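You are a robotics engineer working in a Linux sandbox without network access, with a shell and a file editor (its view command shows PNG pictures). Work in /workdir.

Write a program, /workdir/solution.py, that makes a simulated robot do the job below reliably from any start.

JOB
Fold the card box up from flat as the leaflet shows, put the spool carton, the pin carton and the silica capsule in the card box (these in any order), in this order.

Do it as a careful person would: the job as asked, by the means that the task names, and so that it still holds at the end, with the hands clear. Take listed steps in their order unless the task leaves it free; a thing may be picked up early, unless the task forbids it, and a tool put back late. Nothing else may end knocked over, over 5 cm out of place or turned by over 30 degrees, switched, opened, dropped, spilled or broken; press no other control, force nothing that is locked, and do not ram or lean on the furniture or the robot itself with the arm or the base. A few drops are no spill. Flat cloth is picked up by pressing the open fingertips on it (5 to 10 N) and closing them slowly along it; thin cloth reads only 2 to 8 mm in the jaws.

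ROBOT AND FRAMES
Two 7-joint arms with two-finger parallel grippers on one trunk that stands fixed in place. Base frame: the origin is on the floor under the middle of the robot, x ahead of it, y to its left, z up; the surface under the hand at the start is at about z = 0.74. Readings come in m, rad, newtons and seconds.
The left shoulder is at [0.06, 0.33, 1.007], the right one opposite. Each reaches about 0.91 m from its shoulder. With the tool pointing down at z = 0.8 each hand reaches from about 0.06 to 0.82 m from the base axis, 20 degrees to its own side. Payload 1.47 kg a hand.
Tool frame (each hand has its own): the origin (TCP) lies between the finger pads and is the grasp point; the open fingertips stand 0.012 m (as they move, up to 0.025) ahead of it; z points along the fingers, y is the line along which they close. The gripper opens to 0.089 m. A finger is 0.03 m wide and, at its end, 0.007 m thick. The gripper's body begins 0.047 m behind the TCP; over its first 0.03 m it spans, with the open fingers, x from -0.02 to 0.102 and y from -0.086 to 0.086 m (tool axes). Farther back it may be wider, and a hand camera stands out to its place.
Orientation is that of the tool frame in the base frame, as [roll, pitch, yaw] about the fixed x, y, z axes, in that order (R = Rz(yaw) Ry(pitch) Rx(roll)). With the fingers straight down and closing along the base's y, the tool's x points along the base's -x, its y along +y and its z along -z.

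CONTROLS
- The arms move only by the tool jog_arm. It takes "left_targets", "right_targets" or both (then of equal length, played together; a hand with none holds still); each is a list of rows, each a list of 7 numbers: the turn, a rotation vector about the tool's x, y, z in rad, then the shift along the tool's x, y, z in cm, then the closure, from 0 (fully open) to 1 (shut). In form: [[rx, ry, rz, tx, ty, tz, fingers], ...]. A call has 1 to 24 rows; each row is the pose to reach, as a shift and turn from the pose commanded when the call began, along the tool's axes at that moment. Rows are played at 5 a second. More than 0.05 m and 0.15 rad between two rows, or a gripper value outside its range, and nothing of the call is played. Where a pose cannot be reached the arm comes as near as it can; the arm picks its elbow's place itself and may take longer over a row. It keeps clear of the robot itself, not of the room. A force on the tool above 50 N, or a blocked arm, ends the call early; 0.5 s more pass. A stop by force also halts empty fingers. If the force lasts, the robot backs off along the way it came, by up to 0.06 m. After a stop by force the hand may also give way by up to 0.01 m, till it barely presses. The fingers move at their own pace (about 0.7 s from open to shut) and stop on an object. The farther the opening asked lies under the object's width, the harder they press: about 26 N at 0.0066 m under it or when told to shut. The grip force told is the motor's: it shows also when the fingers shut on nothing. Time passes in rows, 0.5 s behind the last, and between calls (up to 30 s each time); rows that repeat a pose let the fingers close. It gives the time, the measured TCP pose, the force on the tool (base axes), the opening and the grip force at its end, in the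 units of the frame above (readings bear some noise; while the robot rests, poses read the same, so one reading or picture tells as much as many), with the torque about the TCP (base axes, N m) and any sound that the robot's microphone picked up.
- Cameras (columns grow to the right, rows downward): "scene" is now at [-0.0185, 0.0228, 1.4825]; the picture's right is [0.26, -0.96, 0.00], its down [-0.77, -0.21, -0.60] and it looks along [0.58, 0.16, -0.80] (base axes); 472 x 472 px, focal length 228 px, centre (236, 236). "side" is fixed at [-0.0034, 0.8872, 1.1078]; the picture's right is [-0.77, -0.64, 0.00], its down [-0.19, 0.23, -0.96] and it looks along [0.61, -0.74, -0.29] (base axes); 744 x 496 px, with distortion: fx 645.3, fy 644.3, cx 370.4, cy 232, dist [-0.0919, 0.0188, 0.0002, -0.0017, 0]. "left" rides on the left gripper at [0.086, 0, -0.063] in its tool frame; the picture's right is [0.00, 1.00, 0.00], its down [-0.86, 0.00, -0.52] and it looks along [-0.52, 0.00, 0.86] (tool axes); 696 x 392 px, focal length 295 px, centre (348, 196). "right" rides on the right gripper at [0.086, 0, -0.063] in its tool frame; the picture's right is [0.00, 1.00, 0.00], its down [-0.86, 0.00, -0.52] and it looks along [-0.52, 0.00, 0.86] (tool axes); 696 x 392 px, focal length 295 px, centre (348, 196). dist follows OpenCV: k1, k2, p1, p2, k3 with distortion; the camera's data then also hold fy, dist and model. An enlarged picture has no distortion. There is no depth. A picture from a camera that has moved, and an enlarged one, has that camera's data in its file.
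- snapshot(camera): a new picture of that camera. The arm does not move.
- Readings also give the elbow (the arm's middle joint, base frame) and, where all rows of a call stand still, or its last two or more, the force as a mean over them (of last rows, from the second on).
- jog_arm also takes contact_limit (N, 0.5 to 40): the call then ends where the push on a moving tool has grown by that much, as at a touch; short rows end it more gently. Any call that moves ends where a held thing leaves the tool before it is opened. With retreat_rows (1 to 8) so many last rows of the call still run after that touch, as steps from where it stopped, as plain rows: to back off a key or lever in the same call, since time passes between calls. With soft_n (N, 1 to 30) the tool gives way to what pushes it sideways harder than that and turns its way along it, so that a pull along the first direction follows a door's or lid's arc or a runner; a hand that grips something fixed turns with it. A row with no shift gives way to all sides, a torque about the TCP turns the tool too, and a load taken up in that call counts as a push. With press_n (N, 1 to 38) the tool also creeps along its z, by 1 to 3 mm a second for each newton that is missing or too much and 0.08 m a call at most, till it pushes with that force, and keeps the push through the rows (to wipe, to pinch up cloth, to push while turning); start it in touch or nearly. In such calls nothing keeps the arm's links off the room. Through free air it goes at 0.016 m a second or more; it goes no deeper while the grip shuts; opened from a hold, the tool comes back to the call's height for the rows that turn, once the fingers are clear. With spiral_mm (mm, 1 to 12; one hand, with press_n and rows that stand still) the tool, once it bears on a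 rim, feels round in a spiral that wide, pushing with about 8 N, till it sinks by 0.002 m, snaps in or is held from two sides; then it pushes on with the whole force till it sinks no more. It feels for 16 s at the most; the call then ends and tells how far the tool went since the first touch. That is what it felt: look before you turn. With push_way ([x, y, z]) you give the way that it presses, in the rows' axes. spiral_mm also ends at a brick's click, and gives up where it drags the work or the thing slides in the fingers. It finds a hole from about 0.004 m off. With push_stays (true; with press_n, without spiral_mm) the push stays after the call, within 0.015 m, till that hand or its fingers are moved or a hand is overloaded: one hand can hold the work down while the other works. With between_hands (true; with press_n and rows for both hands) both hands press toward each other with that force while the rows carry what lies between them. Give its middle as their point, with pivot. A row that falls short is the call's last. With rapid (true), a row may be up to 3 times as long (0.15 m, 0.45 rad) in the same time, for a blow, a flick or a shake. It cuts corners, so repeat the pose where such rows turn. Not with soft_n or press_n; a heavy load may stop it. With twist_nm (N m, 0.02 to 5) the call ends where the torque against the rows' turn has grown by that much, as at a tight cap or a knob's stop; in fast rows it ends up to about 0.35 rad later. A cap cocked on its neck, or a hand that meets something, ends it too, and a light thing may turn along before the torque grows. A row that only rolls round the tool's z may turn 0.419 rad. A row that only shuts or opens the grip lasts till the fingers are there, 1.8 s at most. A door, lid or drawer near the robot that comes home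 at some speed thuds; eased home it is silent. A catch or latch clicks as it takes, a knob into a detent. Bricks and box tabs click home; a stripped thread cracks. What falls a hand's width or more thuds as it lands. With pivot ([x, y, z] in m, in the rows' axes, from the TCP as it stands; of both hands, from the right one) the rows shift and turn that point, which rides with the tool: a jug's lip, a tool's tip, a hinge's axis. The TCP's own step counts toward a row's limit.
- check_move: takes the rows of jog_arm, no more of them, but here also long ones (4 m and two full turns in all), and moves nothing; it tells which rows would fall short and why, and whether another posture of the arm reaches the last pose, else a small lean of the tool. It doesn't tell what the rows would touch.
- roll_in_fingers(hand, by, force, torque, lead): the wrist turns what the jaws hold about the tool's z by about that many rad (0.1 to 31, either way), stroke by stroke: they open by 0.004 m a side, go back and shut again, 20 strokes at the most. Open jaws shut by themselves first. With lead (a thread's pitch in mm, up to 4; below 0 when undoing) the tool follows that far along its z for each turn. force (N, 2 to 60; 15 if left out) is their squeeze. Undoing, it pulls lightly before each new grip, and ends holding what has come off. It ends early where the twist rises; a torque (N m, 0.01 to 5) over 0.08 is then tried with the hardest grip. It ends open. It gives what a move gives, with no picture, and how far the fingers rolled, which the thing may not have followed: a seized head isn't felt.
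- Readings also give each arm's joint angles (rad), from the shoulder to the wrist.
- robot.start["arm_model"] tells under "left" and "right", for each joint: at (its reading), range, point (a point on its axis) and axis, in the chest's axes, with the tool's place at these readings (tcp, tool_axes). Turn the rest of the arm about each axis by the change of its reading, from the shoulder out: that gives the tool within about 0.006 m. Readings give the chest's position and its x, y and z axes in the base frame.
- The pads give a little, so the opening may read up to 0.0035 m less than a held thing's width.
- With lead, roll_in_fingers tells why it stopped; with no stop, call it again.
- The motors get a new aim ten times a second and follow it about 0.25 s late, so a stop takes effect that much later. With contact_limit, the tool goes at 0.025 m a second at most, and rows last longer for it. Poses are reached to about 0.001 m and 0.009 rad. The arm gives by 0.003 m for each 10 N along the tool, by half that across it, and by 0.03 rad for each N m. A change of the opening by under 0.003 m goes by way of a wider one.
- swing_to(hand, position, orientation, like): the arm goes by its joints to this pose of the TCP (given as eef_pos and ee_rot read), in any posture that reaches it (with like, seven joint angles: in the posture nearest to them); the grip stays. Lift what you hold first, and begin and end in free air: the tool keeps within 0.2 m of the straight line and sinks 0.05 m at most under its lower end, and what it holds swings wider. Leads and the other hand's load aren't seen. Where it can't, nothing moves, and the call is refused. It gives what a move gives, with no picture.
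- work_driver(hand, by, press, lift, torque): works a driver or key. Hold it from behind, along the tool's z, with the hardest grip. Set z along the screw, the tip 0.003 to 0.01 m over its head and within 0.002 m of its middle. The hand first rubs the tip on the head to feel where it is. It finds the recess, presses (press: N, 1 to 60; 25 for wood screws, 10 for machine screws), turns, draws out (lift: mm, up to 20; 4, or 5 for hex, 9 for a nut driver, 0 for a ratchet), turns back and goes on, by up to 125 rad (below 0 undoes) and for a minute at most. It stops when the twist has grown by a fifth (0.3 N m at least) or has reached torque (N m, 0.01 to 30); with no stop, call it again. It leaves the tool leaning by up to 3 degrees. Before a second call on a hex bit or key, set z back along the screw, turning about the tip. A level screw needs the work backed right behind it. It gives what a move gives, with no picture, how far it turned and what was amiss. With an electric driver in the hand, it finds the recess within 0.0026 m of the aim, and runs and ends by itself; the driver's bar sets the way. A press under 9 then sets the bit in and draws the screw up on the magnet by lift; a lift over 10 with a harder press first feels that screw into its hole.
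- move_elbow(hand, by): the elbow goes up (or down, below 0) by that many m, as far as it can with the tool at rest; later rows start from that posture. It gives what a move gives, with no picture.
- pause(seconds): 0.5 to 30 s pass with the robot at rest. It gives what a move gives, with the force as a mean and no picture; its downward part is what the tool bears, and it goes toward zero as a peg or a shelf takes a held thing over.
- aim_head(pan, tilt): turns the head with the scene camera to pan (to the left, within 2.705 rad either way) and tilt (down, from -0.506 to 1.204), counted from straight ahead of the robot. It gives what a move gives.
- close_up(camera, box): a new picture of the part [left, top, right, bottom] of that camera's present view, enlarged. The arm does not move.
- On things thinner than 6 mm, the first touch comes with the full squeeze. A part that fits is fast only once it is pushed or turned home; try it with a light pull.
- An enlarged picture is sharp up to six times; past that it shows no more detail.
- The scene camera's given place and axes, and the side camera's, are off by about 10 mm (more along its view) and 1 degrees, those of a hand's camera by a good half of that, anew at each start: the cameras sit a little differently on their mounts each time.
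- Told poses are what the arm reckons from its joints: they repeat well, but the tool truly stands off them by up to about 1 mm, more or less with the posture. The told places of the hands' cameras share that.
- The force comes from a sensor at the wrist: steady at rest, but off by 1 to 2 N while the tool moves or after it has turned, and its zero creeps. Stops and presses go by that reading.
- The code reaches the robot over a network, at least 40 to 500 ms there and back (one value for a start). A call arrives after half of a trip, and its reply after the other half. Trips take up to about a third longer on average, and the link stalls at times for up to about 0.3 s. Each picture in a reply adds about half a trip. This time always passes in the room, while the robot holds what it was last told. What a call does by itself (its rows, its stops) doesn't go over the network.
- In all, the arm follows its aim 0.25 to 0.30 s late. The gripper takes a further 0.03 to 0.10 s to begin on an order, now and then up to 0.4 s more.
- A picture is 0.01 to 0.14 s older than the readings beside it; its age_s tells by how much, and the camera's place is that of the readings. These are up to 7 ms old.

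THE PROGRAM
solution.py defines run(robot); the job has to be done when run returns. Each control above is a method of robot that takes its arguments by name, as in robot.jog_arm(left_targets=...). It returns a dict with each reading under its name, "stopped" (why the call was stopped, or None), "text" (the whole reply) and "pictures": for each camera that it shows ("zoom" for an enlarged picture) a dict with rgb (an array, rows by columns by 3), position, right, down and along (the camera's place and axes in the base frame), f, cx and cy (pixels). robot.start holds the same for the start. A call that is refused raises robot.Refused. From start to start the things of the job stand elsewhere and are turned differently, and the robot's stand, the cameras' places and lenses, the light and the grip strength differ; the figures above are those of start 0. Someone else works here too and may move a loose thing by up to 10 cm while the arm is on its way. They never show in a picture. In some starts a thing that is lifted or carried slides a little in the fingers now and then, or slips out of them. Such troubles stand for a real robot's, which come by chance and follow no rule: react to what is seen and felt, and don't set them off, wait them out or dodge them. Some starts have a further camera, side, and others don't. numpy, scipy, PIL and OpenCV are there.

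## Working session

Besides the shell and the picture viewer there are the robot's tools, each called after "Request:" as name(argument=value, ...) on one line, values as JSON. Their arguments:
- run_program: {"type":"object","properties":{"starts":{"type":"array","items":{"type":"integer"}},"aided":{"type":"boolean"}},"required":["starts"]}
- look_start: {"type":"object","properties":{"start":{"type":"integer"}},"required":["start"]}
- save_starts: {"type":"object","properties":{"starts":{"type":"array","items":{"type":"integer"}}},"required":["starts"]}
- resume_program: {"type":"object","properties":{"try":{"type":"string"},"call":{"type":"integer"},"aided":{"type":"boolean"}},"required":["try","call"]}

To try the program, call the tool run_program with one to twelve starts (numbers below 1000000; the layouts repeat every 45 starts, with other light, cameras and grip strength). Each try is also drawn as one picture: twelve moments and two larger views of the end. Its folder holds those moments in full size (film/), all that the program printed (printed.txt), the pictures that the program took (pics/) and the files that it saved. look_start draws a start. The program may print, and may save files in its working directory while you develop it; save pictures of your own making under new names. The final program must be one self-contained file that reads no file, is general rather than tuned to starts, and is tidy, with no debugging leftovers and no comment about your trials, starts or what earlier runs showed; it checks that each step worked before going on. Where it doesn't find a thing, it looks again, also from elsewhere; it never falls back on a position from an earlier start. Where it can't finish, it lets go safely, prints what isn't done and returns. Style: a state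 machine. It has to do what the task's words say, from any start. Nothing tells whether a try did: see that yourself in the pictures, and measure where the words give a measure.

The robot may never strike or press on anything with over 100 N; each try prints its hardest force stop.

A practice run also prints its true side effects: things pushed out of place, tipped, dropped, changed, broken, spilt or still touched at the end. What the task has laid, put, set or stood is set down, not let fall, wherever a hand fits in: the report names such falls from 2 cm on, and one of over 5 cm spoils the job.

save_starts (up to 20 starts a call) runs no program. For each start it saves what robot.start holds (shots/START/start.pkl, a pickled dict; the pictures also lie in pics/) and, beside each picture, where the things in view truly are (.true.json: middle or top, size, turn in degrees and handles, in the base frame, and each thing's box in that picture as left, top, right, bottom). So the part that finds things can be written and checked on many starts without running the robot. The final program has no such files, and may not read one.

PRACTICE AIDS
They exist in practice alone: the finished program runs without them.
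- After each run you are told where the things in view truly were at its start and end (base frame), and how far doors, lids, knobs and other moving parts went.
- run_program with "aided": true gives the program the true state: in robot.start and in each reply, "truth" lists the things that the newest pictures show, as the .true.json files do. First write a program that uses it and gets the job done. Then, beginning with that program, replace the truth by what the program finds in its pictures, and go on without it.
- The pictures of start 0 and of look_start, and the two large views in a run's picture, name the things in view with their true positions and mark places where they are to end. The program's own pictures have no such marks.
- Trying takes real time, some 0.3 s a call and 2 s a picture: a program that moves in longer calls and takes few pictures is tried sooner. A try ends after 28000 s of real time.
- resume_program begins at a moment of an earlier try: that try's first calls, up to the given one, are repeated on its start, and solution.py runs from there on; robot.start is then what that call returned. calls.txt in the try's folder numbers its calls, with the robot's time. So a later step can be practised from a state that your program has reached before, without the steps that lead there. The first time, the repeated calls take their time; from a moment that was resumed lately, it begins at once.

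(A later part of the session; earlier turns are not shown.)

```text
truly, at the start (base frame, m): card box middle [0.622, -0.042, 0.741], turned -113.0 degrees; spool carton middle [0.62, 0.343, 0.756], turned 60.0 degrees; card box inside top [0.626, -0.043, 0.743], turned -113.0 degrees; pin carton middle [0.562, -0.398, 0.756], turned -21.0 degrees; silica capsule middle [0.765, -0.252, 0.757], turned 17.0 degrees; card box right front ear middle [0.481, -0.129, 0.741], turned to 0.0 degrees (shut 90.0, open 0.0); card box right inner wall middle [0.541, -0.235, 0.741], turned to 0.0 degrees (shut 90.0, open 0.0); card box right wall top middle [0.555, -0.203, 0.741], turned to 0.0 degrees (shut 90.0, open 0.0); card box right outer wall middle [0.568, -0.171, 0.741], turned to 0.0 degrees (shut 90.0, open 0.0); card box left front ear middle [0.585, 0.12, 0.741], turned to 0.0 degrees (shut 90.0, open 0.0); card box front wall middle [0.531, -0.004, 0.741], turned to 0.0 degrees (shut 90.0, open 0.0); card box right back ear middle [0.659, -0.204, 0.741], turned to 0.0 degrees (shut 90.0, open 0.0); card box left outer wall middle [0.676, 0.087, 0.741], turned to 0.0 degrees (shut 90.0, open 0.0); card box left wall top middle [0.689, 0.119, 0.741], turned to 0.0 degrees (shut 90.0, open 0.0); card box left inner wall middle [0.703, 0.151, 0.741], turned to 0.0 degrees (shut 90.0, open 0.0)
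truly, at the end (base frame, m): card box middle [0.509, 0.04, 0.741], turned 91.0 degrees; spool carton middle [0.508, 0.088, 0.759], turned 91.0 degrees; card box inside top [0.505, 0.039, 0.743], turned 91.0 degrees; pin carton middle [0.511, -0.006, 0.759], turned -89.0 degrees; silica capsule middle [0.509, 0.039, 0.76], turned 103.0 degrees; stop post middle [0.556, 0.595, 0.786], turned -90.0 degrees; round punch middle [0.556, 0.655, 0.767], turned -90.0 degrees; punch holder middle [0.556, 0.655, 0.76], turned -90.0 degrees
truly, parts that move: card box right front ear turns from 90 (shut) to 0 (open) degrees: 0 at the start, -49.5 to 155.5 on the way, 89.6 at the end; card box right inner wall turns from 90 (shut) to 0 (open) degrees: 0 at the start, 0 to 109.4 on the way, 87.8 at the end; card box right wall top turns from 90 (shut) to 0 (open) degrees: 0 at the start, 0 to 91.5 on the way, 91.5 at the end; card box right outer wall turns from 90 (shut) to 0 (open) degrees: 0 at the start, 0 to 90.4 on the way, 89.5 at the end; card box left front ear turns from 90 (shut) to 0 (open) degrees: 0 at the start, -49.5 to 156.1 on the way, 89.6 at the end; card box front wall turns from 90 (shut) to 0 (open) degrees: 0 at the start, 0 to 152.4 on the way, 87.4 at the end; card box right back ear turns from 90 (shut) to 0 (open) degrees: 0 at the start, -48.5 to 149.5 on the way, 89.6 at the end; card box left outer wall turns from 90 (shut) to 0 (open) degrees: 0 at the start, -0.1 to 90.4 on the way, 89.5 at the end
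The box is folded and holds the spool carton, the pin carton and the silica capsule.

start 25171: the program ran to its end; ended at 734 s after 383 calls; force stops 0; side effects: none; picture: runs/045_start25171/film.png
truly, at the start (base frame, m): card box middle [0.601, -0.107, 0.741], turned -100.0 degrees; spool carton middle [0.434, 0.197, 0.756], turned -111.0 degrees; card box inside top [0.605, -0.108, 0.743], turned -100.0 degrees; pin carton middle [0.472, -0.379, 0.756], turned 104.0 degrees; silica capsule middle [0.695, -0.446, 0.757], turned -116.0 degrees; card box right front ear middle [0.482, -0.224, 0.741], turned to 0.0 degrees (shut 90.0, open 0.0); card box right inner wall middle [0.565, -0.313, 0.741], turned to 0.0 degrees (shut 90.0, open 0.0); card box right wall top middle [0.571, -0.28, 0.741], turned to 0.0 degrees (shut 90.0, open 0.0); card box right outer wall middle [0.577, -0.245, 0.741], turned to 0.0 degrees (shut 90.0, open 0.0); card box left front ear middle [0.528, 0.042, 0.741], turned to 0.0 degrees (shut 90.0, open 0.0); card box front wall middle [0.504, -0.091, 0.741], turned to 0.0 degrees (shut 90.0, open 0.0); card box right back ear middle [0.673, -0.257, 0.741], turned to 0.0 degrees (shut 90.0, open 0.0); card box left outer wall middle [0.625, 0.031, 0.741], turned to 0.0 degrees (shut 90.0, open 0.0); card box left wall top middle [0.63, 0.065, 0.741], turned to 0.0 degrees (shut 90.0, open 0.0); card box left inner wall middle [0.636, 0.099, 0.741], turned to 0.0 degrees (shut 90.0, open 0.0); card box back wall middle [0.697, -0.124, 0.741], turned to 0.0 degrees (shut 90.0, open 0.0)
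truly, at the end (base frame, m): card box middle [0.466, 0.051, 0.741], turned 90.0 degrees; spool carton middle [0.466, 0.099, 0.759], turned -90.0 degrees; card box inside top [0.462, 0.051, 0.743], turned 90.0 degrees; pin carton middle [0.468, 0.004, 0.759], turned 90.0 degrees; silica capsule middle [0.466, 0.051, 0.76], turned -16.0 degrees; stop post middle [0.506, 0.595, 0.786], turned -90.0 degrees; punch holder middle [0.506, 0.655, 0.76], turned -90.0 degrees; card box right wall top middle [0.466, 0.157, 0.804], turned to 92.2 degrees (shut 90.0, open 0.0); card box right back ear middle [0.428, 0.156, 0.773], turned to 89.6 degrees (shut 90.0, open 0.0); card box right outer wall middle [0.466, 0.16, 0.773], turned to 89.5 degrees (shut 90.0, open 0.0); card box right inner wall middle [0.466, 0.153, 0.773], turned to 87.2 degrees (shut 90.0, open 0.0); top plate middle [0.686, 0.655, 0.751], turned -90.0 degrees
truly, parts that move: card box right front ear turns from 90 (shut) to 0 (open) degrees: 0 at the start, -51.7 to 156.2 on the way, 89.6 at the end; card box right inner wall turns from 90 (shut) to 0 (open) degrees: 0 at the start, 0 to 108.5 on the way, 87.2 at the end; card box right wall top turns from 90 (shut) to 0 (open) degrees: 0 at the start, 0 to 92.2 on the way, 92.2 at the end; card box right outer wall turns from 90 (shut) to 0 (open) degrees: 0 at the start, 0 to 90.4 on the way, 89.5 at the end; card box left front ear turns from 90 (shut) to 0 (open) degrees: 0 at the start, -51.7 to 156.7 on the way, 89.6 at the end; card box front wall turns from 90 (shut) to 0 (open) degrees: 0 at the start, 0 to 153 on the way, 87.4 at the end; card box right back ear turns from 90 (shut) to 0 (open) degrees: 0 at the start, -51.1 to 149.2 on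 the way, 89.6 at the end; card box left outer wall turns from 90 (shut) to 0 (open) degrees: 0 at the start, -0.1 to 90.4 on the way, 89.5 at the end
The box is folded and holds the spool carton, the pin carton and the silica capsule.

start 26208: the program ran to its end; ended at 713 s after 380 calls; force stops 0; side effects: none; picture: runs/045_start26208/film.png
truly, at the start (base frame, m): card box middle [0.631, 0.081, 0.741], turned 101.0 degrees; spool carton middle [0.614, 0.427, 0.756], turned 108.0 degrees; card box inside top [0.627, 0.08, 0.743], turned 101.0 degrees; pin carton middle [0.54, -0.198, 0.756], turned -79.0 degrees; silica capsule middle [0.664, -0.325, 0.757], turned -77.0 degrees; card box right back ear middle [0.511, 0.195, 0.741], turned to 0.0 degrees (shut 90.0, open 0.0); card box left back ear middle [0.562, -0.07, 0.741], turned to 0.0 degrees (shut 90.0, open 0.0); card box back wall middle [0.535, 0.062, 0.741], turned to 0.0 degrees (shut 90.0, open 0.0); card box right outer wall middle [0.605, 0.218, 0.741], turned to 0.0 degrees (shut 90.0, open 0.0); card box right wall top middle [0.598, 0.252, 0.741], turned to 0.0 degrees (shut 90.0, open 0.0); card box right inner wall middle [0.591, 0.286, 0.741], turned to 0.0 degrees (shut 90.0, open 0.0); card box left wall top middle [0.664, -0.091, 0.741], turned to 0.0 degrees (shut 90.0, open 0.0); card box left inner wall middle [0.671, -0.125, 0.741], turned to 0.0 degrees (shut 90.0, open 0.0); card box left outer wall middle [0.658, -0.057, 0.741], turned to 0.0 degrees (shut 90.0, open 0.0); card box right front ear middle [0.701, 0.231, 0.741], turned to 0.0 degrees (shut 90.0, open 0.0); card box front wall middle [0.728, 0.099, 0.741], turned to 0.0 degrees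 (shut 90.0, open 0.0)
truly, at the end (base frame, m): card box middle [0.519, 0.029, 0.741], turned -89.0 degrees; spool carton middle [0.519, 0.075, 0.759], turned 91.0 degrees; card box inside top [0.523, 0.029, 0.743], turned -89.0 degrees; pin carton middle [0.52, -0.019, 0.759], turned -89.0 degrees; silica capsule middle [0.518, 0.029, 0.76], turned 11.0 degrees; stop post middle [0.556, 0.695, 0.786], turned -90.0 degrees; punch holder middle [0.556, 0.755, 0.76], turned -90.0 degrees
truly, parts that move: card box right back ear turns from 90 (shut) to 0 (open) degrees: 0 at the start, -52 to 156.1 on the way, 89.6 at the end; card box left back ear turns from 90 (shut) to 0 (open) degrees: 0 at the start, -52 to 157.2 on the way, 89.6 at the end; card box back wall turns from 90 (shut) to 0 (open) degrees: 0 at the start, 0 to 153.1 on the way, 87.4 at the end; card box right outer wall turns from 90 (shut) to 0 (open) degrees: 0 at the start, 0 to 90.4 on the way, 89.5 at the end; card box right wall top turns from 90 (shut) to 0 (open) degrees: 0 at the start, 0 to 91.2 on the way, 91.2 at the end; card box right inner wall turns from 90 (shut) to 0 (open) degrees: 0 at the start, 0 to 110.6 on the way, 88.2 at the end; card box left wall top turns from 90 (shut) to 0 (open) degrees: 0 at the start, 0 to 92 on the way, 92 at the end; card box left inner wall turns from 90 (shut) to 0 (open) degrees: 0 at the start, 0 to 109.6 on the way, 87.3 at the end
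pack: the right hand lost what it held
The box is folded and holds the spool carton, the pin carton and the silica capsule.

start 27245: the program ran to its end; ended at 649 s after 368 calls; force stops 0; side effects: none; picture: runs/045_start27245/film.png
truly, at the start (base frame, m): card box middle [0.575, 0.151, 0.741], turned 125.0 degrees; spool carton middle [0.598, 0.433, 0.756], turned -162.0 degrees; card box inside top [0.572, 0.149, 0.743], turned 125.0 degrees; pin carton middle [0.551, -0.215, 0.756], turned -111.0 degrees; silica capsule middle [0.696, -0.175, 0.757], turned -138.0 degrees; card box left back ear middle [0.574, -0.014, 0.741], turned to 0.0 degrees (shut 90.0, open 0.0); card box right inner wall middle [0.454, 0.322, 0.741], turned to 0.0 degrees (shut 90.0, open 0.0); card box right wall top middle [0.474, 0.294, 0.741], turned to 0.0 degrees (shut 90.0, open 0.0); card box right outer wall middle [0.494, 0.266, 0.741], turned to 0.0 degrees (shut 90.0, open 0.0); card box right front ear middle [0.576, 0.317, 0.741], turned to 0.0 degrees (shut 90.0, open 0.0); card box back wall middle [0.495, 0.095, 0.741], turned to 0.0 degrees (shut 90.0, open 0.0); card box right back ear middle [0.418, 0.205, 0.741], turned to 0.0 degrees (shut 90.0, open 0.0); card box left outer wall middle [0.656, 0.037, 0.741], turned to 0.0 degrees (shut 90.0, open 0.0); card box left wall top middle [0.676, 0.009, 0.741], turned to 0.0 degrees (shut 90.0, open 0.0); card box left inner wall middle [0.696, -0.019, 0.741], turned to 0.0 degrees (shut 90.0, open 0.0); card box front wall middle [0.655, 0.208, 0.741], turned to 0.0 degrees (shut 90.0, open 0.0)
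truly, at the end (base frame, m): card box middle [0.524, 0.057, 0.741], turned -88.0 degrees; spool carton middle [0.525, 0.104, 0.759], turned -88.0 degrees; card box inside top [0.528, 0.057, 0.743], turned -88.0 degrees; pin carton middle [0.526, 0.012, 0.759], turned -88.0 degrees; silica capsule middle [0.526, 0.056, 0.76], turned -58.0 degrees; stop post middle [0.556, 0.695, 0.786], turned -90.0 degrees; round punch middle [0.556, 0.755, 0.767], turned -90.0 degrees; punch holder middle [0.556, 0.755, 0.76], turned -90.0 degrees; card box left front ear middle [0.484, 0.161, 0.773], turned to 89.6 degrees (shut 90.0, open 0.0); card box left wall top middle [0.521, 0.162, 0.804], turned to 91.7 degrees (shut 90.0, open 0.0)
truly, parts that move: card box left back ear turns from 90 (shut) to 0 (open) degrees: 0 at the start, -56.3 to 157.1 on the way, 89.6 at the end; card box right inner wall turns from 90 (shut) to 0 (open) degrees: 0 at the start, 0 to 108.7 on the way, 88.6 at the end; card box right wall top turns from 90 (shut) to 0 (open) degrees: 0 at the start, 0 to 90.8 on the way, 90.7 at the end; card box right outer wall turns from 90 (shut) to 0 (open) degrees: 0 at the start, 0 to 90.4 on the way, 89.5 at the end; card box right front ear turns from 90 (shut) to 0 (open) degrees: 0 at the start, -55.8 to 148.5 on the way, 89.6 at the end; card box back wall turns from 90 (shut) to 0 (open) degrees: 0 at the start, 0 to 154.3 on the way, 87.3 at the end; card box right back ear turns from 90 (shut) to 0 (open) degrees: 0 at the start, -56.3 to 158.8 on the way, 89.6 at the end; card box left outer wall turns from 90 (shut) to 0 (open) degrees: 0 at the start, -0.1 to 90.4 on the way, 89.5 at the end
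The box is folded and holds the spool carton, the pin carton and the silica capsule.

start 28286: the program ran to its end; ended at 654 s after 370 calls; force stops 0; side effects: none; picture: runs/045_start28286/film.png
truly, at the start (base frame, m): card box middle [0.539, 0.056, 0.741], turned -102.0 degrees; spool carton middle [0.534, 0.4, 0.756], turned -35.0 degrees; card box inside top [0.543, 0.055, 0.743], turned -102.0 degrees; pin carton middle [0.413, -0.267, 0.756], turned 54.0 degrees; silica capsule middle [0.709, -0.077, 0.757], turned 74.0 degrees; card box right inner wall middle [0.498, -0.149, 0.741], turned to 0.0 degrees (shut 90.0, open 0.0); card box right wall top middle [0.505, -0.115, 0.741], turned to 0.0 degrees (shut 90.0, open 0.0); card box left front ear middle [0.472, 0.207, 0.741], turned to 0.0 degrees (shut 90.0, open 0.0); card box right outer wall middle [0.511, -0.081, 0.741], turned to 0.0 degrees (shut 90.0, open 0.0); card box right front ear middle [0.418, -0.057, 0.741], turned to 0.0 degrees (shut 90.0, open 0.0); card box front wall middle [0.443, 0.076, 0.741], turned to 0.0 degrees (shut 90.0, open 0.0); card box left outer wall middle [0.567, 0.193, 0.741], turned to 0.0 degrees (shut 90.0, open 0.0); card box left wall top middle [0.574, 0.227, 0.741], turned to 0.0 degrees (shut 90.0, open 0.0); card box right back ear middle [0.607, -0.096, 0.741], turned to 0.0 degrees (shut 90.0, open 0.0); card box left inner wall middle [0.581, 0.261, 0.741], turned to 0.0 degrees (shut 90.0, open 0.0); card box left back ear middle [0.661, 0.169, 0.741], turned to 0.0 degrees (shut 90.0, open 0.0)
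truly, at the end (base frame, m): card box middle [0.413, 0.041, 0.741], turned 89.0 degrees; spool carton middle [0.415, 0.086, 0.759], turned -91.0 degrees; card box inside top [0.409, 0.041, 0.743], turned 89.0 degrees; pin carton middle [0.413, -0.007, 0.759], turned 89.0 degrees; silica capsule middle [0.411, 0.041, 0.76], turned 147.0 degrees; punch holder middle [0.456, 0.755, 0.76], turned -90.0 degrees; card box right wall top middle [0.414, 0.146, 0.804], turned to 91.1 degrees (shut 90.0, open 0.0); card box right back ear middle [0.376, 0.146, 0.773], turned to 89.6 degrees (shut 90.0, open 0.0); card box right outer wall middle [0.414, 0.149, 0.773], turned to 89.5 degrees (shut 90.0, open 0.0); card box right inner wall middle [0.414, 0.142, 0.773], turned to 88.3 degrees (shut 90.0, open 0.0); card box right front ear middle [0.452, 0.145, 0.773], turned to 89.6 degrees (shut 90.0, open 0.0)
truly, parts that move: card box right inner wall turns from 90 (shut) to 0 (open) degrees: 0 at the start, 0 to 110.5 on the way, 88.3 at the end; card box right wall top turns from 90 (shut) to 0 (open) degrees: 0 at the start, 0 to 91.1 on the way, 91.1 at the end; card box left front ear turns from 90 (shut) to 0 (open) degrees: 0 at the start, -48.3 to 154.6 on the way, 89.6 at the end; card box right outer wall turns from 90 (shut) to 0 (open) degrees: 0 at the start, 0 to 90.4 on the way, 89.5 at the end; card box right front ear turns from 90 (shut) to 0 (open) degrees: 0 at the start, -48.3 to 155.2 on the way, 89.6 at the end; card box front wall turns from 90 (shut) to 0 (open) degrees: 0 at the start, 0 to 152 on the way, 87.4 at the end; card box left outer wall turns from 90 (shut) to 0 (open) degrees: 0 at the start, 0 to 90.4 on the way, 89.5 at the end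; card box left wall top turns from 90 (shut) to 0 (open) degrees: 0 at the start, 0 to 91.9 on the way, 91.8 at the end
The box is folded and holds the spool carton, the pin carton and the silica capsule.

start 29322: the program ran to its end; ended at 716 s after 348 calls; force stops 0; side effects: none; picture: runs/045_start29322/film.png
truly, at the start (base frame, m): card box middle [0.546, -0.023, 0.741], turned 70.0 degrees; spool carton middle [0.55, 0.313, 0.756], turned 26.0 degrees; card box inside top [0.542, -0.022, 0.743], turned 70.0 degrees; pin carton middle [0.634, -0.359, 0.756], turned -103.0 degrees; silica capsule middle [0.535, -0.364, 0.757], turned 120.0 degrees; card box right back ear middle [0.501, 0.137, 0.741], turned to 0.0 degrees (shut 90.0, open 0.0); card box left inner wall middle [0.475, -0.22, 0.741], turned to 0.0 degrees (shut 90.0, open 0.0); card box back wall middle [0.454, 0.01, 0.741], turned to 0.0 degrees (shut 90.0, open 0.0); card box left wall top middle [0.487, -0.188, 0.741], turned to 0.0 degrees (shut 90.0, open 0.0); card box right outer wall middle [0.593, 0.109, 0.741], turned to 0.0 degrees (shut 90.0, open 0.0); card box right wall top middle [0.605, 0.141, 0.741], turned to 0.0 degrees (shut 90.0, open 0.0); card box left outer wall middle [0.498, -0.155, 0.741], turned to 0.0 degrees (shut 90.0, open 0.0); card box right inner wall middle [0.617, 0.174, 0.741], turned to 0.0 degrees (shut 90.0, open 0.0); card box left back ear middle [0.409, -0.117, 0.741], turned to 0.0 degrees (shut 90.0, open 0.0); card box left front ear middle [0.591, -0.183, 0.741], turned to 0.0 degrees (shut 90.0, open 0.0); card box right front ear middle [0.683, 0.071, 0.741], turned to 0.0 degrees (shut 90.0, open 0.0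)
truly, at the end (base frame, m): card box middle [0.462, -0.003, 0.741], turned -89.0 degrees; spool carton middle [0.461, 0.044, 0.759], turned 91.0 degrees; card box inside top [0.466, -0.003, 0.743], turned -89.0 degrees; pin carton middle [0.464, -0.05, 0.759], turned -89.0 degrees; silica capsule middle [0.462, -0.002, 0.76], turned -141.0 degrees; stop post middle [0.506, 0.595, 0.786], turned -90.0 degrees; punch holder middle [0.506, 0.655, 0.76], turned -90.0 degrees; top plate middle [0.686, 0.655, 0.751], turned -90.0 degrees
truly, parts that move: card box right back ear turns from 90 (shut) to 0 (open) degrees: 0 at the start, -52.8 to 155.8 on the way, 89.6 at the end; card box left inner wall turns from 90 (shut) to 0 (open) degrees: 0 at the start, 0 to 108.7 on the way, 88.2 at the end; card box back wall turns from 90 (shut) to 0 (open) degrees: 0 at the start, 0 to 153.3 on the way, 87.3 at the end; card box left wall top turns from 90 (shut) to 0 (open) degrees: 0 at the start, 0 to 91.1 on the way, 91.1 at the end; card box right outer wall turns from 90 (shut) to 0 (open) degrees: 0 at the start, 0 to 90.4 on the way, 89.5 at the end; card box right wall top turns from 90 (shut) to 0 (open) degrees: 0 at the start, 0 to 90.8 on the way, 90.7 at the end; card box left outer wall turns from 90 (shut) to 0 (open) degrees: 0 at the start, 0 to 90.4 on the way, 89.5 at the end; card box right inner wall turns from 90 (shut) to 0 (open) degrees: 0 at the start, 0 to 110.6 on the way, 88.6 at the end
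The box is folded and holds the spool carton, the pin carton and the silica capsule.

start 30367: the program ran to its end; ended at 788 s after 392 calls; force stops 0; side effects: none; picture: runs/045_start30367/film.png
truly, at the start (base frame, m): card box middle [0.543, 0.105, 0.741], turned -133.0 degrees; spool carton middle [0.462, 0.375, 0.756], turned 96.0 degrees; card box inside top [0.546, 0.102, 0.743], turned -133.0 degrees; pin carton middle [0.445, -0.227, 0.756], turned 83.0 degrees; silica capsule middle [0.609, -0.154, 0.757], turned -26.0 degrees; card box right back ear middle [0.522, -0.06, 0.741], turned to 0.0 degrees (shut 90.0, open 0.0); card box right inner wall middle [0.401, -0.049, 0.741], turned to 0.0 degrees (shut 90.0, open 0.0); card box right wall top middle [0.424, -0.024, 0.741], turned to 0.0 degrees (shut 90.0, open 0.0); card box right outer wall middle [0.448, 0.002, 0.741], turned to 0.0 degrees (shut 90.0, open 0.0); card box left front ear middle [0.564, 0.269, 0.741], turned to 0.0 degrees (shut 90.0, open 0.0); card box back wall middle [0.615, 0.038, 0.741], turned to 0.0 degrees (shut 90.0, open 0.0); card box front wall middle [0.471, 0.171, 0.741], turned to 0.0 degrees (shut 90.0, open 0.0); card box left outer wall middle [0.638, 0.207, 0.741], turned to 0.0 degrees (shut 90.0, open 0.0); card box left wall top middle [0.662, 0.233, 0.741], turned to 0.0 degrees (shut 90.0, open 0.0); card box right front ear middle [0.38, 0.072, 0.741], turned to 0.0 degrees (shut 90.0, open 0.0); card box left inner wall middle [0.685, 0.258, 0.741], turned to 0.0 degrees (shut 90.0, open 0.0)
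truly, at the end (base frame, m): card box middle [0.475, 0.107, 0.741], turned 92.0 degrees; spool carton middle [0.473, 0.154, 0.759], turned 92.0 degrees; card box inside top [0.471, 0.106, 0.743], turned 92.0 degrees; pin carton middle [0.476, 0.061, 0.759], turned 92.0 degrees; silica capsule middle [0.475, 0.108, 0.76], turned 52.0 degrees; stop post middle [0.506, 0.695, 0.786], turned -90.0 degrees; round punch middle [0.506, 0.755, 0.767], turned -90.0 degrees; punch holder middle [0.506, 0.755, 0.76], turned -90.0 degrees; card box right wall top middle [0.472, 0.212, 0.804], turned to 91.0 degrees (shut 90.0, open 0.0); card box right back ear middle [0.434, 0.211, 0.773], turned to 89.6 degrees (shut 90.0, open 0.0); card box right outer wall middle [0.472, 0.215, 0.773], turned to 89.5 degrees (shut 90.0, open 0.0); card box right inner wall middle [0.472, 0.208, 0.773], turned to 88.3 degrees (shut 90.0, open 0.0); card box right front ear middle [0.51, 0.213, 0.773], turned to 89.6 degrees (shut 90.0, open 0.0)
truly, parts that move: card box right back ear turns from 90 (shut) to 0 (open) degrees: 0 at the start, -53.9 to 149 on the way, 89.6 at the end; card box right inner wall turns from 90 (shut) to 0 (open) degrees: 0 at the start, 0 to 108.7 on the way, 88.3 at the end; card box right wall top turns from 90 (shut) to 0 (open) degrees: 0 at the start, 0 to 91 on the way, 91 at the end; card box right outer wall turns from 90 (shut) to 0 (open) degrees: 0 at the start, 0 to 90.4 on the way, 89.5 at the end; card box left front ear turns from 90 (shut) to 0 (open) degrees: 0 at the start, -51.9 to 156.1 on the way, 89.6 at the end; card box back wall turns from 90 (shut) to 0 (open) degrees: 0 at the start, 0 to 153.6 on the way, 87.9 at the end; card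 box front wall turns from 90 (shut) to 0 (open) degrees: 0 at the start, 0 to 153 on the way, 87.4 at the end; card box left outer wall turns from 90 (shut) to 0 (open) degrees: 0 at the start, 0 to 90.4 on the way, 89.5 at the end
pack: the pin carton lies elsewhere now
The box is folded and holds the spool carton, the pin carton and the silica capsule.

start 31405: the program ran to its end; ended at 716 s after 382 calls; force stops 0; side effects: none; picture: runs/045_start31405/film.png
truly, at the start (base frame, m): card box middle [0.663, 0.017, 0.741], turned 105.0 degrees; spool carton middle [0.58, 0.307, 0.756], turned 107.0 degrees; card box inside top [0.66, 0.016, 0.743], turned 105.0 degrees; pin carton middle [0.507, -0.209, 0.756], turned -180.0 degrees; silica capsule middle [0.544, -0.364, 0.757], turned -74.0 degrees; card box right back ear middle [0.535, 0.122, 0.741], turned to 0.0 degrees (shut 90.0, open 0.0); card box right inner wall middle [0.608, 0.219, 0.741], turned to 0.0 degrees (shut 90.0, open 0.0); card box right wall top middle [0.617, 0.186, 0.741], turned to 0.0 degrees (shut 90.0, open 0.0); card box right outer wall middle [0.627, 0.152, 0.741], turned to 0.0 degrees (shut 90.0, open 0.0); card box back wall middle [0.569, -0.009, 0.741], turned to 0.0 degrees (shut 90.0, open 0.0); card box left back ear middle [0.606, -0.138, 0.741], turned to 0.0 degrees (shut 90.0, open 0.0); card box right front ear middle [0.721, 0.173, 0.741], turned to 0.0 degrees (shut 90.0, open 0.0)
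truly, at the end (base frame, m): card box middle [0.516, 0.065, 0.741], turned -89.0 degrees; spool carton middle [0.516, 0.111, 0.759], turned 91.0 degrees; card box inside top [0.52, 0.065, 0.743], turned -89.0 degrees; pin carton middle [0.518, 0.018, 0.759], turned 90.0 degrees; silica capsule middle [0.516, 0.065, 0.76], turned 25.0 degrees; stop post middle [0.556, 0.645, 0.786], turned -90.0 degrees; punch holder middle [0.556, 0.705, 0.76], turned -90.0 degrees; card box left wall top middle [0.515, 0.17, 0.804], turned to 92.0 degrees (shut 90.0, open 0.0); card box left front ear middle [0.477, 0.17, 0.773], turned to 89.6 degrees (shut 90.0, open 0.0); card box left outer wall middle [0.515, 0.174, 0.773], turned to 89.5 degrees (shut 90.0, open 0.0); card box left inner wall middle [0.515, 0.167, 0.773], turned to 87.4 degrees (shut 90.0, open 0.0)
truly, parts that move: card box right back ear turns from 90 (shut) to 0 (open) degrees: 0 at the start, -52.2 to 155.6 on the way, 89.6 at the end; card box right inner wall turns from 90 (shut) to 0 (open) degrees: 0 at the start, 0 to 109.3 on the way, 89.2 at the end; card box right wall top turns from 90 (shut) to 0 (open) degrees: 0 at the start, 0 to 90.3 on the way, 90.2 at the end; card box right outer wall turns from 90 (shut) to 0 (open) degrees: 0 at the start, -0.1 to 90.4 on the way, 89.5 at the end; card box back wall turns from 90 (shut) to 0 (open) degrees: 0 at the start, 0 to 153.1 on the way, 87.2 at the end; card box left back ear turns from 90 (shut) to 0 (open) degrees: 0 at the start, -52.2 to 157.3 on the way, 89.6 at the end; card box right front ear turns from 90 (shut) to 0 (open) degrees: 0 at the start, -52.3 to 149.7 on the way, 89.6 at the end; card box front wall turns from 90 (shut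) to 0 (open) degrees: 0 at the start, 0 to 153.1 on the way, 88 at the end
The box is folded and holds the spool carton, the pin carton and the silica capsule.

start 32443: the program ran to its end; ended at 676 s after 348 calls; force stops 0; side effects: none; picture: runs/045_start32443/film.png
truly, at the start (base frame, m): card box middle [0.592, -0.118, 0.741], turned 112.0 degrees; spool carton middle [0.581, 0.442, 0.756], turned -14.0 degrees; card box inside top [0.588, -0.119, 0.743], turned 112.0 degrees; pin carton middle [0.47, -0.36, 0.756], turned 146.0 degrees; silica capsule middle [0.549, -0.415, 0.757], turned 45.0 degrees; card box right back ear middle [0.452, -0.028, 0.741], turned to 0.0 degrees (shut 90.0, open 0.0); card box back wall middle [0.501, -0.154, 0.741], turned to 0.0 degrees (shut 90.0, open 0.0); card box right inner wall middle [0.515, 0.077, 0.741], turned to 0.0 degrees (shut 90.0, open 0.0); card box right wall top middle [0.527, 0.045, 0.741], turned to 0.0 degrees (shut 90.0, open 0.0); card box right outer wall middle [0.54, 0.012, 0.741], turned to 0.0 degrees (shut 90.0, open 0.0); card box left back ear middle [0.552, -0.279, 0.741], turned to 0.0 degrees (shut 90.0, open 0.0); card box left outer wall middle [0.643, -0.248, 0.741], turned to 0.0 degrees (shut 90.0, open 0.0); card box right front ear middle [0.632, 0.043, 0.741], turned to 0.0 degrees (shut 90.0, open 0.0); card box left wall top middle [0.656, -0.28, 0.741], turned to 0.0 degrees (shut 90.0, open 0.0); card box left inner wall middle [0.669, -0.312, 0.741], turned to 0.0 degrees (shut 90.0, open 0.0)
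truly, at the end (base frame, m): card box middle [0.467, 0.096, 0.741], turned -89.0 degrees; spool carton middle [0.467, 0.144, 0.759], turned -89.0 degrees; card box inside top [0.471, 0.096, 0.743], turned -89.0 degrees; pin carton middle [0.47, 0.049, 0.759], turned 91.0 degrees; silica capsule middle [0.467, 0.096, 0.76], turned 145.0 degrees; stop post middle [0.506, 0.645, 0.786], turned -90.0 degrees; round punch middle [0.506, 0.705, 0.767], turned -90.0 degrees; punch holder middle [0.506, 0.705, 0.76], turned -90.0 degrees; card box left wall top middle [0.465, 0.201, 0.804], turned to 91.5 degrees (shut 90.0, open 0.0); card box left front ear middle [0.427, 0.2, 0.773], turned to 89.6 degrees (shut 90.0, open 0.0); card box left outer wall middle [0.465, 0.205, 0.773], turned to 89.5 degrees (shut 90.0, open 0.0); card box left inner wall middle [0.465, 0.198, 0.773], turned to 87.8 degrees (shut 90.0, open 0.0); card box left back ear middle [0.503, 0.202, 0.773], turned to 89.6 degrees (shut 90.0, open 0.0)
truly, parts that move: card box right back ear turns from 90 (shut) to 0 (open) degrees: 0 at the start, -48.2 to 154.7 on the way, 89.6 at the end; card box back wall turns from 90 (shut) to 0 (open) degrees: 0 at the start, 0 to 152 on the way, 87.5 at the end; card box right inner wall turns from 90 (shut) to 0 (open) degrees: 0 at the start, 0 to 109.9 on the way, 88.4 at the end; card box right wall top turns from 90 (shut) to 0 (open) degrees: 0 at the start, 0 to 91 on the way, 90.9 at the end; card box right outer wall turns from 90 (shut) to 0 (open) degrees: 0 at the start, 0 to 90.4 on the way, 89.5 at the end; card box left back ear turns from 90 (shut) to 0 (open) degrees: 0 at the start, -48.2 to 156.3 on the way, 89.6 at the end; card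 box left outer wall turns from 90 (shut) to 0 (open) degrees: 0 at the start, 0 to 90.4 on the way, 89.5 at the end; card box right front ear turns from 90 (shut) to 0 (open) degrees: 0 at the start, -48.7 to 152 on the way, 89.6 at the end
The box is folded and holds the spool carton, the pin carton and the silica capsule.
```

View /workdir/runs/045_start22056/film.png

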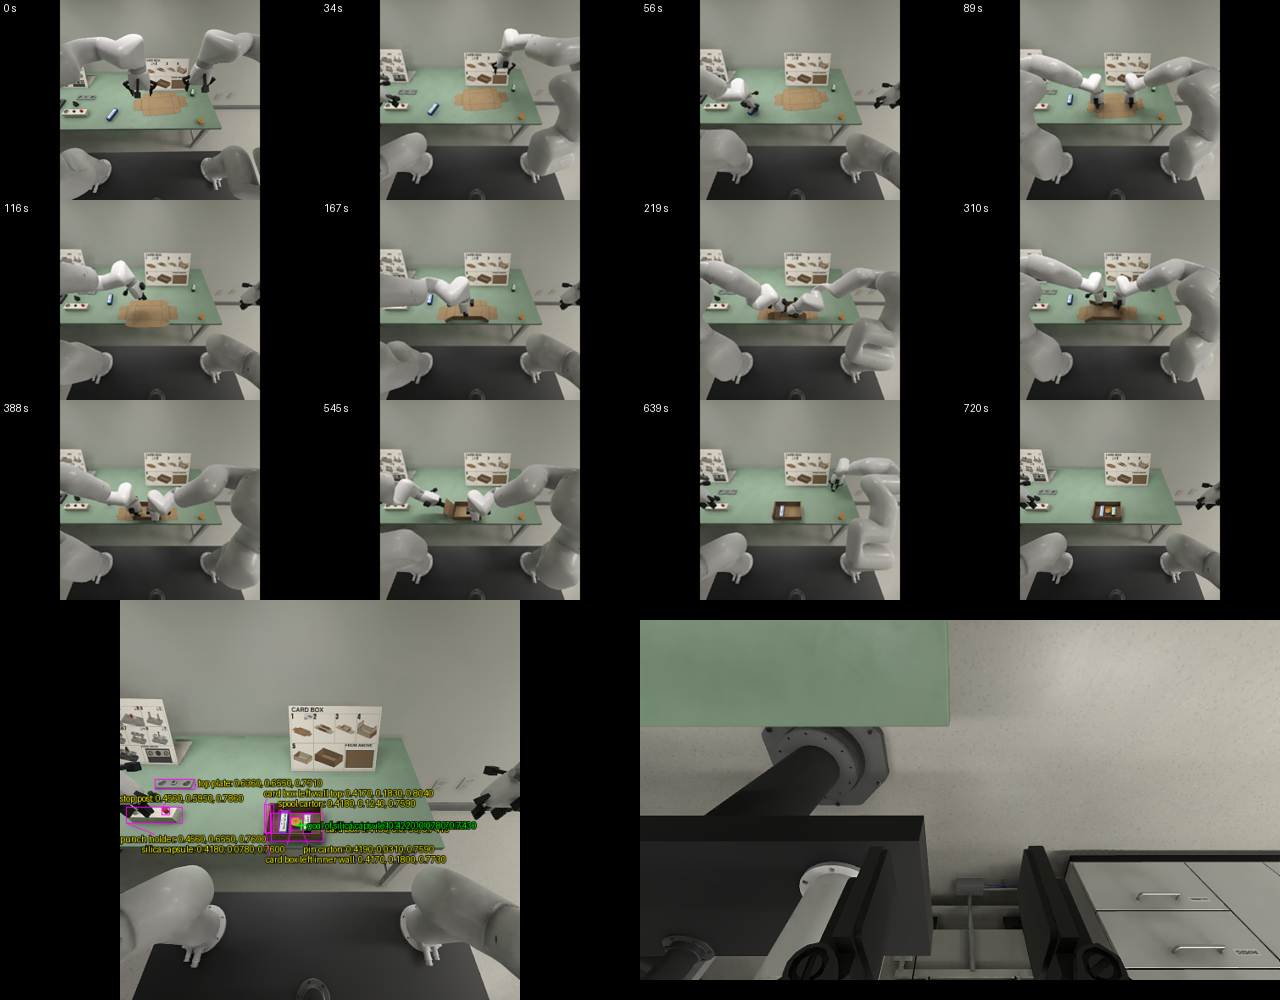

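View /workdir/runs/045_start26208/film.png

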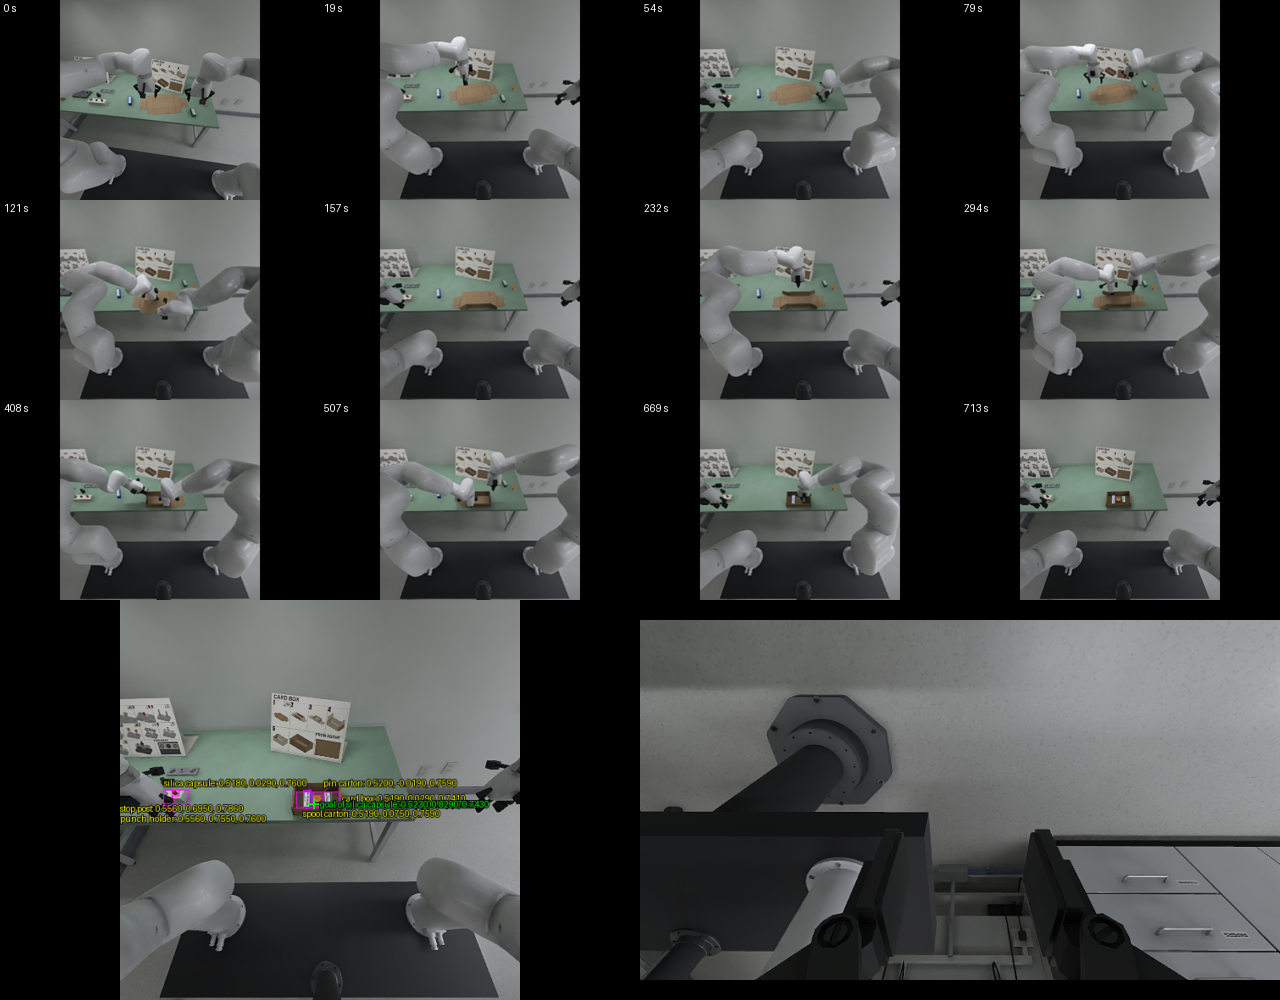

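```bash
cd /workdir && ls runs/045_start22056 runs/045_start22056/film && ls runs/045_start22056/pics | tail -30 && tail -70 runs/045_start22056/calls.txt | cut -c1-220; cmp solution.py dev/main.py
```

```text
runs/045_start22056:
calls.txt
film
film.png
pics
printed.txt
solution.py

runs/045_start22056/film:
00_0s.png
01_34s.png
02_56s.png
03_89s.png
04_116s.png
05_167s.png
06_219s.png
07_310s.png
08_388s.png
09_545s.png
10_639s.png
11_720s.png
384_zoom.json
384_zoom.png
387_right.json
387_right.png
389_right.json
389_right.png
395_right.json
395_right.png
396_zoom.json
396_zoom.png
403_right.json
403_right.png
405_zoom.json
405_zoom.png
406_zoom.json
406_zoom.png
409_right.json
409_right.png
411_right.json
411_right.png
416_right.json
416_right.png
417_zoom.json
417_zoom.png
424_right.json
424_right.png
426_right.json
426_right.png
427_zoom.json
427_zoom.png
310 607.4 s jog_arm
311 612.3 s jog_arm
312 612.5 s snapshot
313 612.9 s close_up
314 614.4 s jog_arm
315 620.0 s jog_arm
316 621.4 s jog_arm
317 623.0 s jog_arm
318 624.8 s jog_arm
319 625.1 s snapshot
320 627.5 s swing_to
321 627.7 s close_up
322 628.2 s close_up
323 628.6 s close_up
324 631.1 s swing_to
325 632.3 s jog_arm
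326 632.5 s snapshot
327 634.3 s jog_arm
328 634.5 s snapshot
329 636.8 s jog_arm
330 638.8 s jog_arm
331 640.6 s jog_arm
332 642.9 s jog_arm
333 644.0 s jog_arm
334 646.3 s swing_to
335 646.5 s close_up
336 647.1 s close_up
337 647.5 s close_up
338 650.1 s swing_to
339 651.3 s jog_arm
340 651.5 s snapshot
341 653.3 s jog_arm
342 653.5 s snapshot
343 655.8 s jog_arm
344 658.2 s jog_arm
345 659.9 s jog_arm
346 665.6 s jog_arm
347 666.8 s jog_arm
348 667.0 s snapshot
349 667.4 s close_up
350 669.0 s jog_arm
351 674.6 s jog_arm
352 676.2 s jog_arm
353 677.7 s jog_arm
354 679.5 s jog_arm
355 679.8 s snapshot
356 682.7 s swing_to
357 682.9 s close_up
358 683.5 s close_up
359 685.4 s swing_to
360 686.6 s jog_arm
361 686.8 s snapshot
362 688.8 s jog_arm
363 689.0 s snapshot
364 691.4 s jog_arm
365 693.3 s jog_arm
366 695.1 s jog_arm
367 700.6 s jog_arm
368 700.8 s snapshot
369 701.2 s close_up
370 702.8 s jog_arm
371 708.4 s jog_arm
372 709.7 s jog_arm
373 711.3 s jog_arm
374 713.0 s jog_arm
375 713.3 s snapshot
376 716.1 s swing_to
377 716.3 s snapshot
378 716.7 s close_up
379 720.1 s swing_to
```

```bash
cd /workdir && python3 - <<'P'
import glob,cv2,numpy as np
tiles=[]
for d in sorted(glob.glob('runs/045_*')):
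    f=sorted(glob.glob(d+'/pics/*_zoom.png'))[-1]
    im=cv2.imread(f); im=cv2.resize(im,(400,300))
    cv2.putText(im,d[-5:],(5,22),0,0.7,(0,255,255),2); tiles.append(im)
cv2.imwrite('/tmp/final12.png',np.vstack([np.hstack(tiles[i:i+4]) for i in (0,4,8)]))
P
ls runs/045_start22056/pics/*.png | tail -26 | xargs -n1 basename | tr '\n' ' '; echo; ls runs/045_start26208/pics/*.png | tail -30 | xargs -n1 basename | tr '\n' ' '; echo; tail -62 runs/045_start26208/calls.txt | tr '\n' ';'; grep -n "def pick" -A48 solution.py | head -90
```

```text
352_left.png 358_left.png 359_zoom.png 365_left.png 367_zoom.png 368_zoom.png 369_zoom.png 372_right.png 374_right.png 382_zoom.png 383_zoom.png 384_zoom.png 387_right.png 389_right.png 395_right.png 396_zoom.png 403_right.png 405_zoom.png 406_zoom.png 409_right.png 411_right.png 416_right.png 417_zoom.png 424_right.png 426_right.png 427_zoom.png 
346_zoom.png 347_zoom.png 348_zoom.png 351_left.png 353_left.png 359_left.png 360_zoom.png 366_left.png 368_zoom.png 369_zoom.png 370_zoom.png 373_right.png 375_right.png 383_zoom.png 384_zoom.png 385_zoom.png 388_right.png 390_right.png 395_right.png 396_zoom.png 403_right.png 405_zoom.png 406_zoom.png 409_right.png 411_right.png 416_right.png 417_zoom.png 424_right.png 426_right.png 427_zoom.png 
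319 616.5 s jog_arm;320 618.2 s jog_arm;321 618.3 s snapshot;322 620.7 s swing_to;323 620.9 s close_up;324 621.3 s close_up;325 621.6 s close_up;326 625.3 s swing_to;327 627.3 s jog_arm;328 627.4 s snapshot;329 629.1 s jog_arm;330 629.3 s snapshot;331 631.5 s jog_arm;332 633.6 s jog_arm;333 635.3 s jog_arm;334 638.0 s jog_arm;335 639.1 s jog_arm;336 641.4 s swing_to;337 641.6 s close_up;338 642.1 s close_up;339 642.4 s close_up;340 646.0 s swing_to;341 647.9 s jog_arm;342 648.1 s snapshot;343 649.9 s jog_arm;344 650.1 s snapshot;345 652.3 s jog_arm;346 654.9 s jog_arm;347 656.6 s jog_arm;348 661.5 s jog_arm;349 661.6 s snapshot;350 661.9 s close_up;351 663.3 s jog_arm;352 668.8 s jog_arm;353 670.1 s jog_arm;354 671.5 s jog_arm;355 673.2 s jog_arm;356 673.4 s snapshot;357 675.9 s swing_to;358 676.1 s close_up;359 676.6 s close_up;360 679.6 s swing_to;361 680.8 s jog_arm;362 680.9 s snapshot;363 683.5 s jog_arm;364 683.6 s snapshot;365 685.8 s jog_arm;366 687.5 s jog_arm;367 689.2 s jog_arm;368 694.7 s jog_arm;369 694.9 s snapshot;370 695.2 s close_up;371 696.6 s jog_arm;372 702.1 s jog_arm;373 703.7 s jog_arm;374 705.2 s jog_arm;375 706.9 s jog_arm;376 707.1 s snapshot;377 709.8 s swing_to;378 710.0 s snapshot;379 710.3 s close_up;380 713.0 s swing_to;1114:    def pick(self, hand, item):
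1115-        """Comes down on an item, looking again on the way, and grips it.
1116-
1117-        Gives the item and the tool's pose, both as they are once the fingers are turned to close level.
1118-        """
1119-        hands, name, flat = self.hands, item.name, item.lies_flat()
1120-        grasp = self.best_grasp(hand, item)[0]
1121-        if grasp.clearance(self.obstacles(name)) < 0.002:
1122-            self.draw_clear(hand, item)
1123-            raise Setback(f"the {name} had to be drawn clear first")
1124-        self.approach(hand, grasp, 0.035 if flat else 0.08)
1125-        view = self.view(hand)
1126-        expected = view.silhouette([item.coloured()]) > 0
1127-        if view.table[expected].sum() > 0.2 * expected.sum():
1128-            raise Setback(f"the {name} lies elsewhere now")
1129-        if hands.go({hand: [grasp]}, step=0.006, contact_limit=6):
1130-            raise Setback(f"a finger met something beside the {name}")
1131-        closing, gap = grasp.axes[:, 1], grasp.width - item.width
1132-        hands.go({hand: [grasp.opened(item.width + gap * part) for part in (0.65, 0.35, 0.15, 0)]})
1133-        hands.grip(hand, item.width, 0.005 + 0.025 * abs(closing[2]) if flat else 0.012)
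1134-        self.picked_at = grasp.opened(0)
1135-        held = self.picked_at.turned(item.middle, np.cross(UP, closing), np.degrees(np.arcsin(closing[2])))
1136-        return item if flat else item.carried(grasp, held), held
1137-
1138-    def draw_clear(self, hand, item):
1139-        """Draws an item with the shut fingertips to where the fingers can get round it.
1140-
1141-        A carton is drawn by its leading edge, so that it rolls over instead of dragging the box along.
1142-        """
1143-        hands, obstacles = self.hands, self.obstacles(item.name)
1144-        lead, lengths = (0, (0.018, 0.04)) if item.name == CAPSULE else (0.01, (item.width,))
1145-
1146-        def cost(way):
1147-            scraping = sum(max(0, -item.shifted(way * part).distance(obstacles).min()) for part in (0.3, 0.6, 1))
1148-            return 1000 * scraping + self.best_grasp(hand, item.shifted(way))[1]
1149-
1150-        way = min((length * level(bearing(side)) for length in lengths for side in item.across()), key=cost)
1151-        tips = item.middle + UP * item.height / 2 + lead * unit(way)
1152-        top = min((Pose.of_tips(tips, tool_axes(-UP, side * np.cross(UP, way))) for side in (-1, 1)),
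1153-                  key=lambda pose: self.awkwardness(hand, pose, obstacles))
1154-        self.approach(hand, top, 0.05)
1155-        if hands.go({hand: [top.raised(-0.008)]}, step=0.004, contact_limit=3):
1156-            hands.go({hand: [hands.aim[hand]] * 3 + [hands.aim[hand].shifted(1.25 * way)]}, step=0.0025, press_n=6)
1157-        hands.rise(hand)
1158-
1159-    def carry(self, hand, goal, height):
1160-        """Carries what is held to this height over a goal, turning the wrist the way that it can turn."""
1161-        hands = self.hands
1162-        start = hands.aim[hand]
```

View /tmp/final12.png

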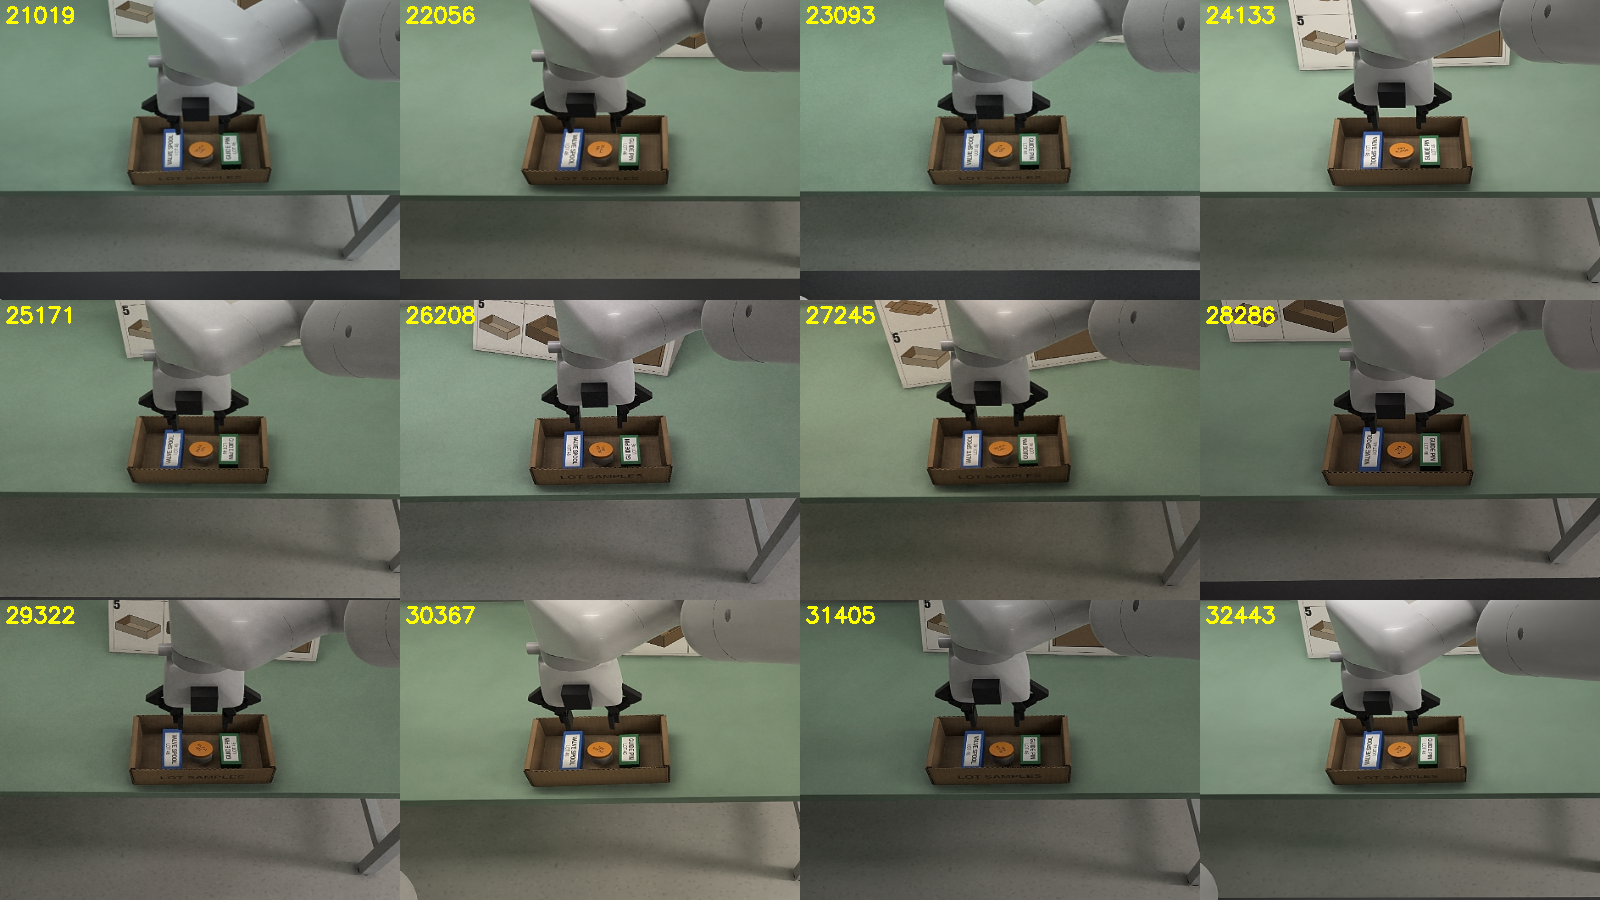

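```bash
cd /workdir && python3 - <<'P'
import cv2,numpy as np
rows=[]
for d,fs in (('22056',['372_right','374_right','384_zoom','387_right']),('26208',['373_right','375_right','385_zoom','388_right'])):
    t=[]
    for f in fs:
        im=cv2.resize(cv2.imread(f'runs/045_start{d}/pics/{f}.png'),(400,240)); cv2.putText(im,d+' '+f,(5,20),0,0.6,(0,255,255),2); t.append(im)
    rows.append(np.hstack(t))
cv2.imwrite('/tmp/slips.png',np.vstack(rows))
P
cmp solution.py runs/045_start21019/solution.py && echo same
```

```text
same
```

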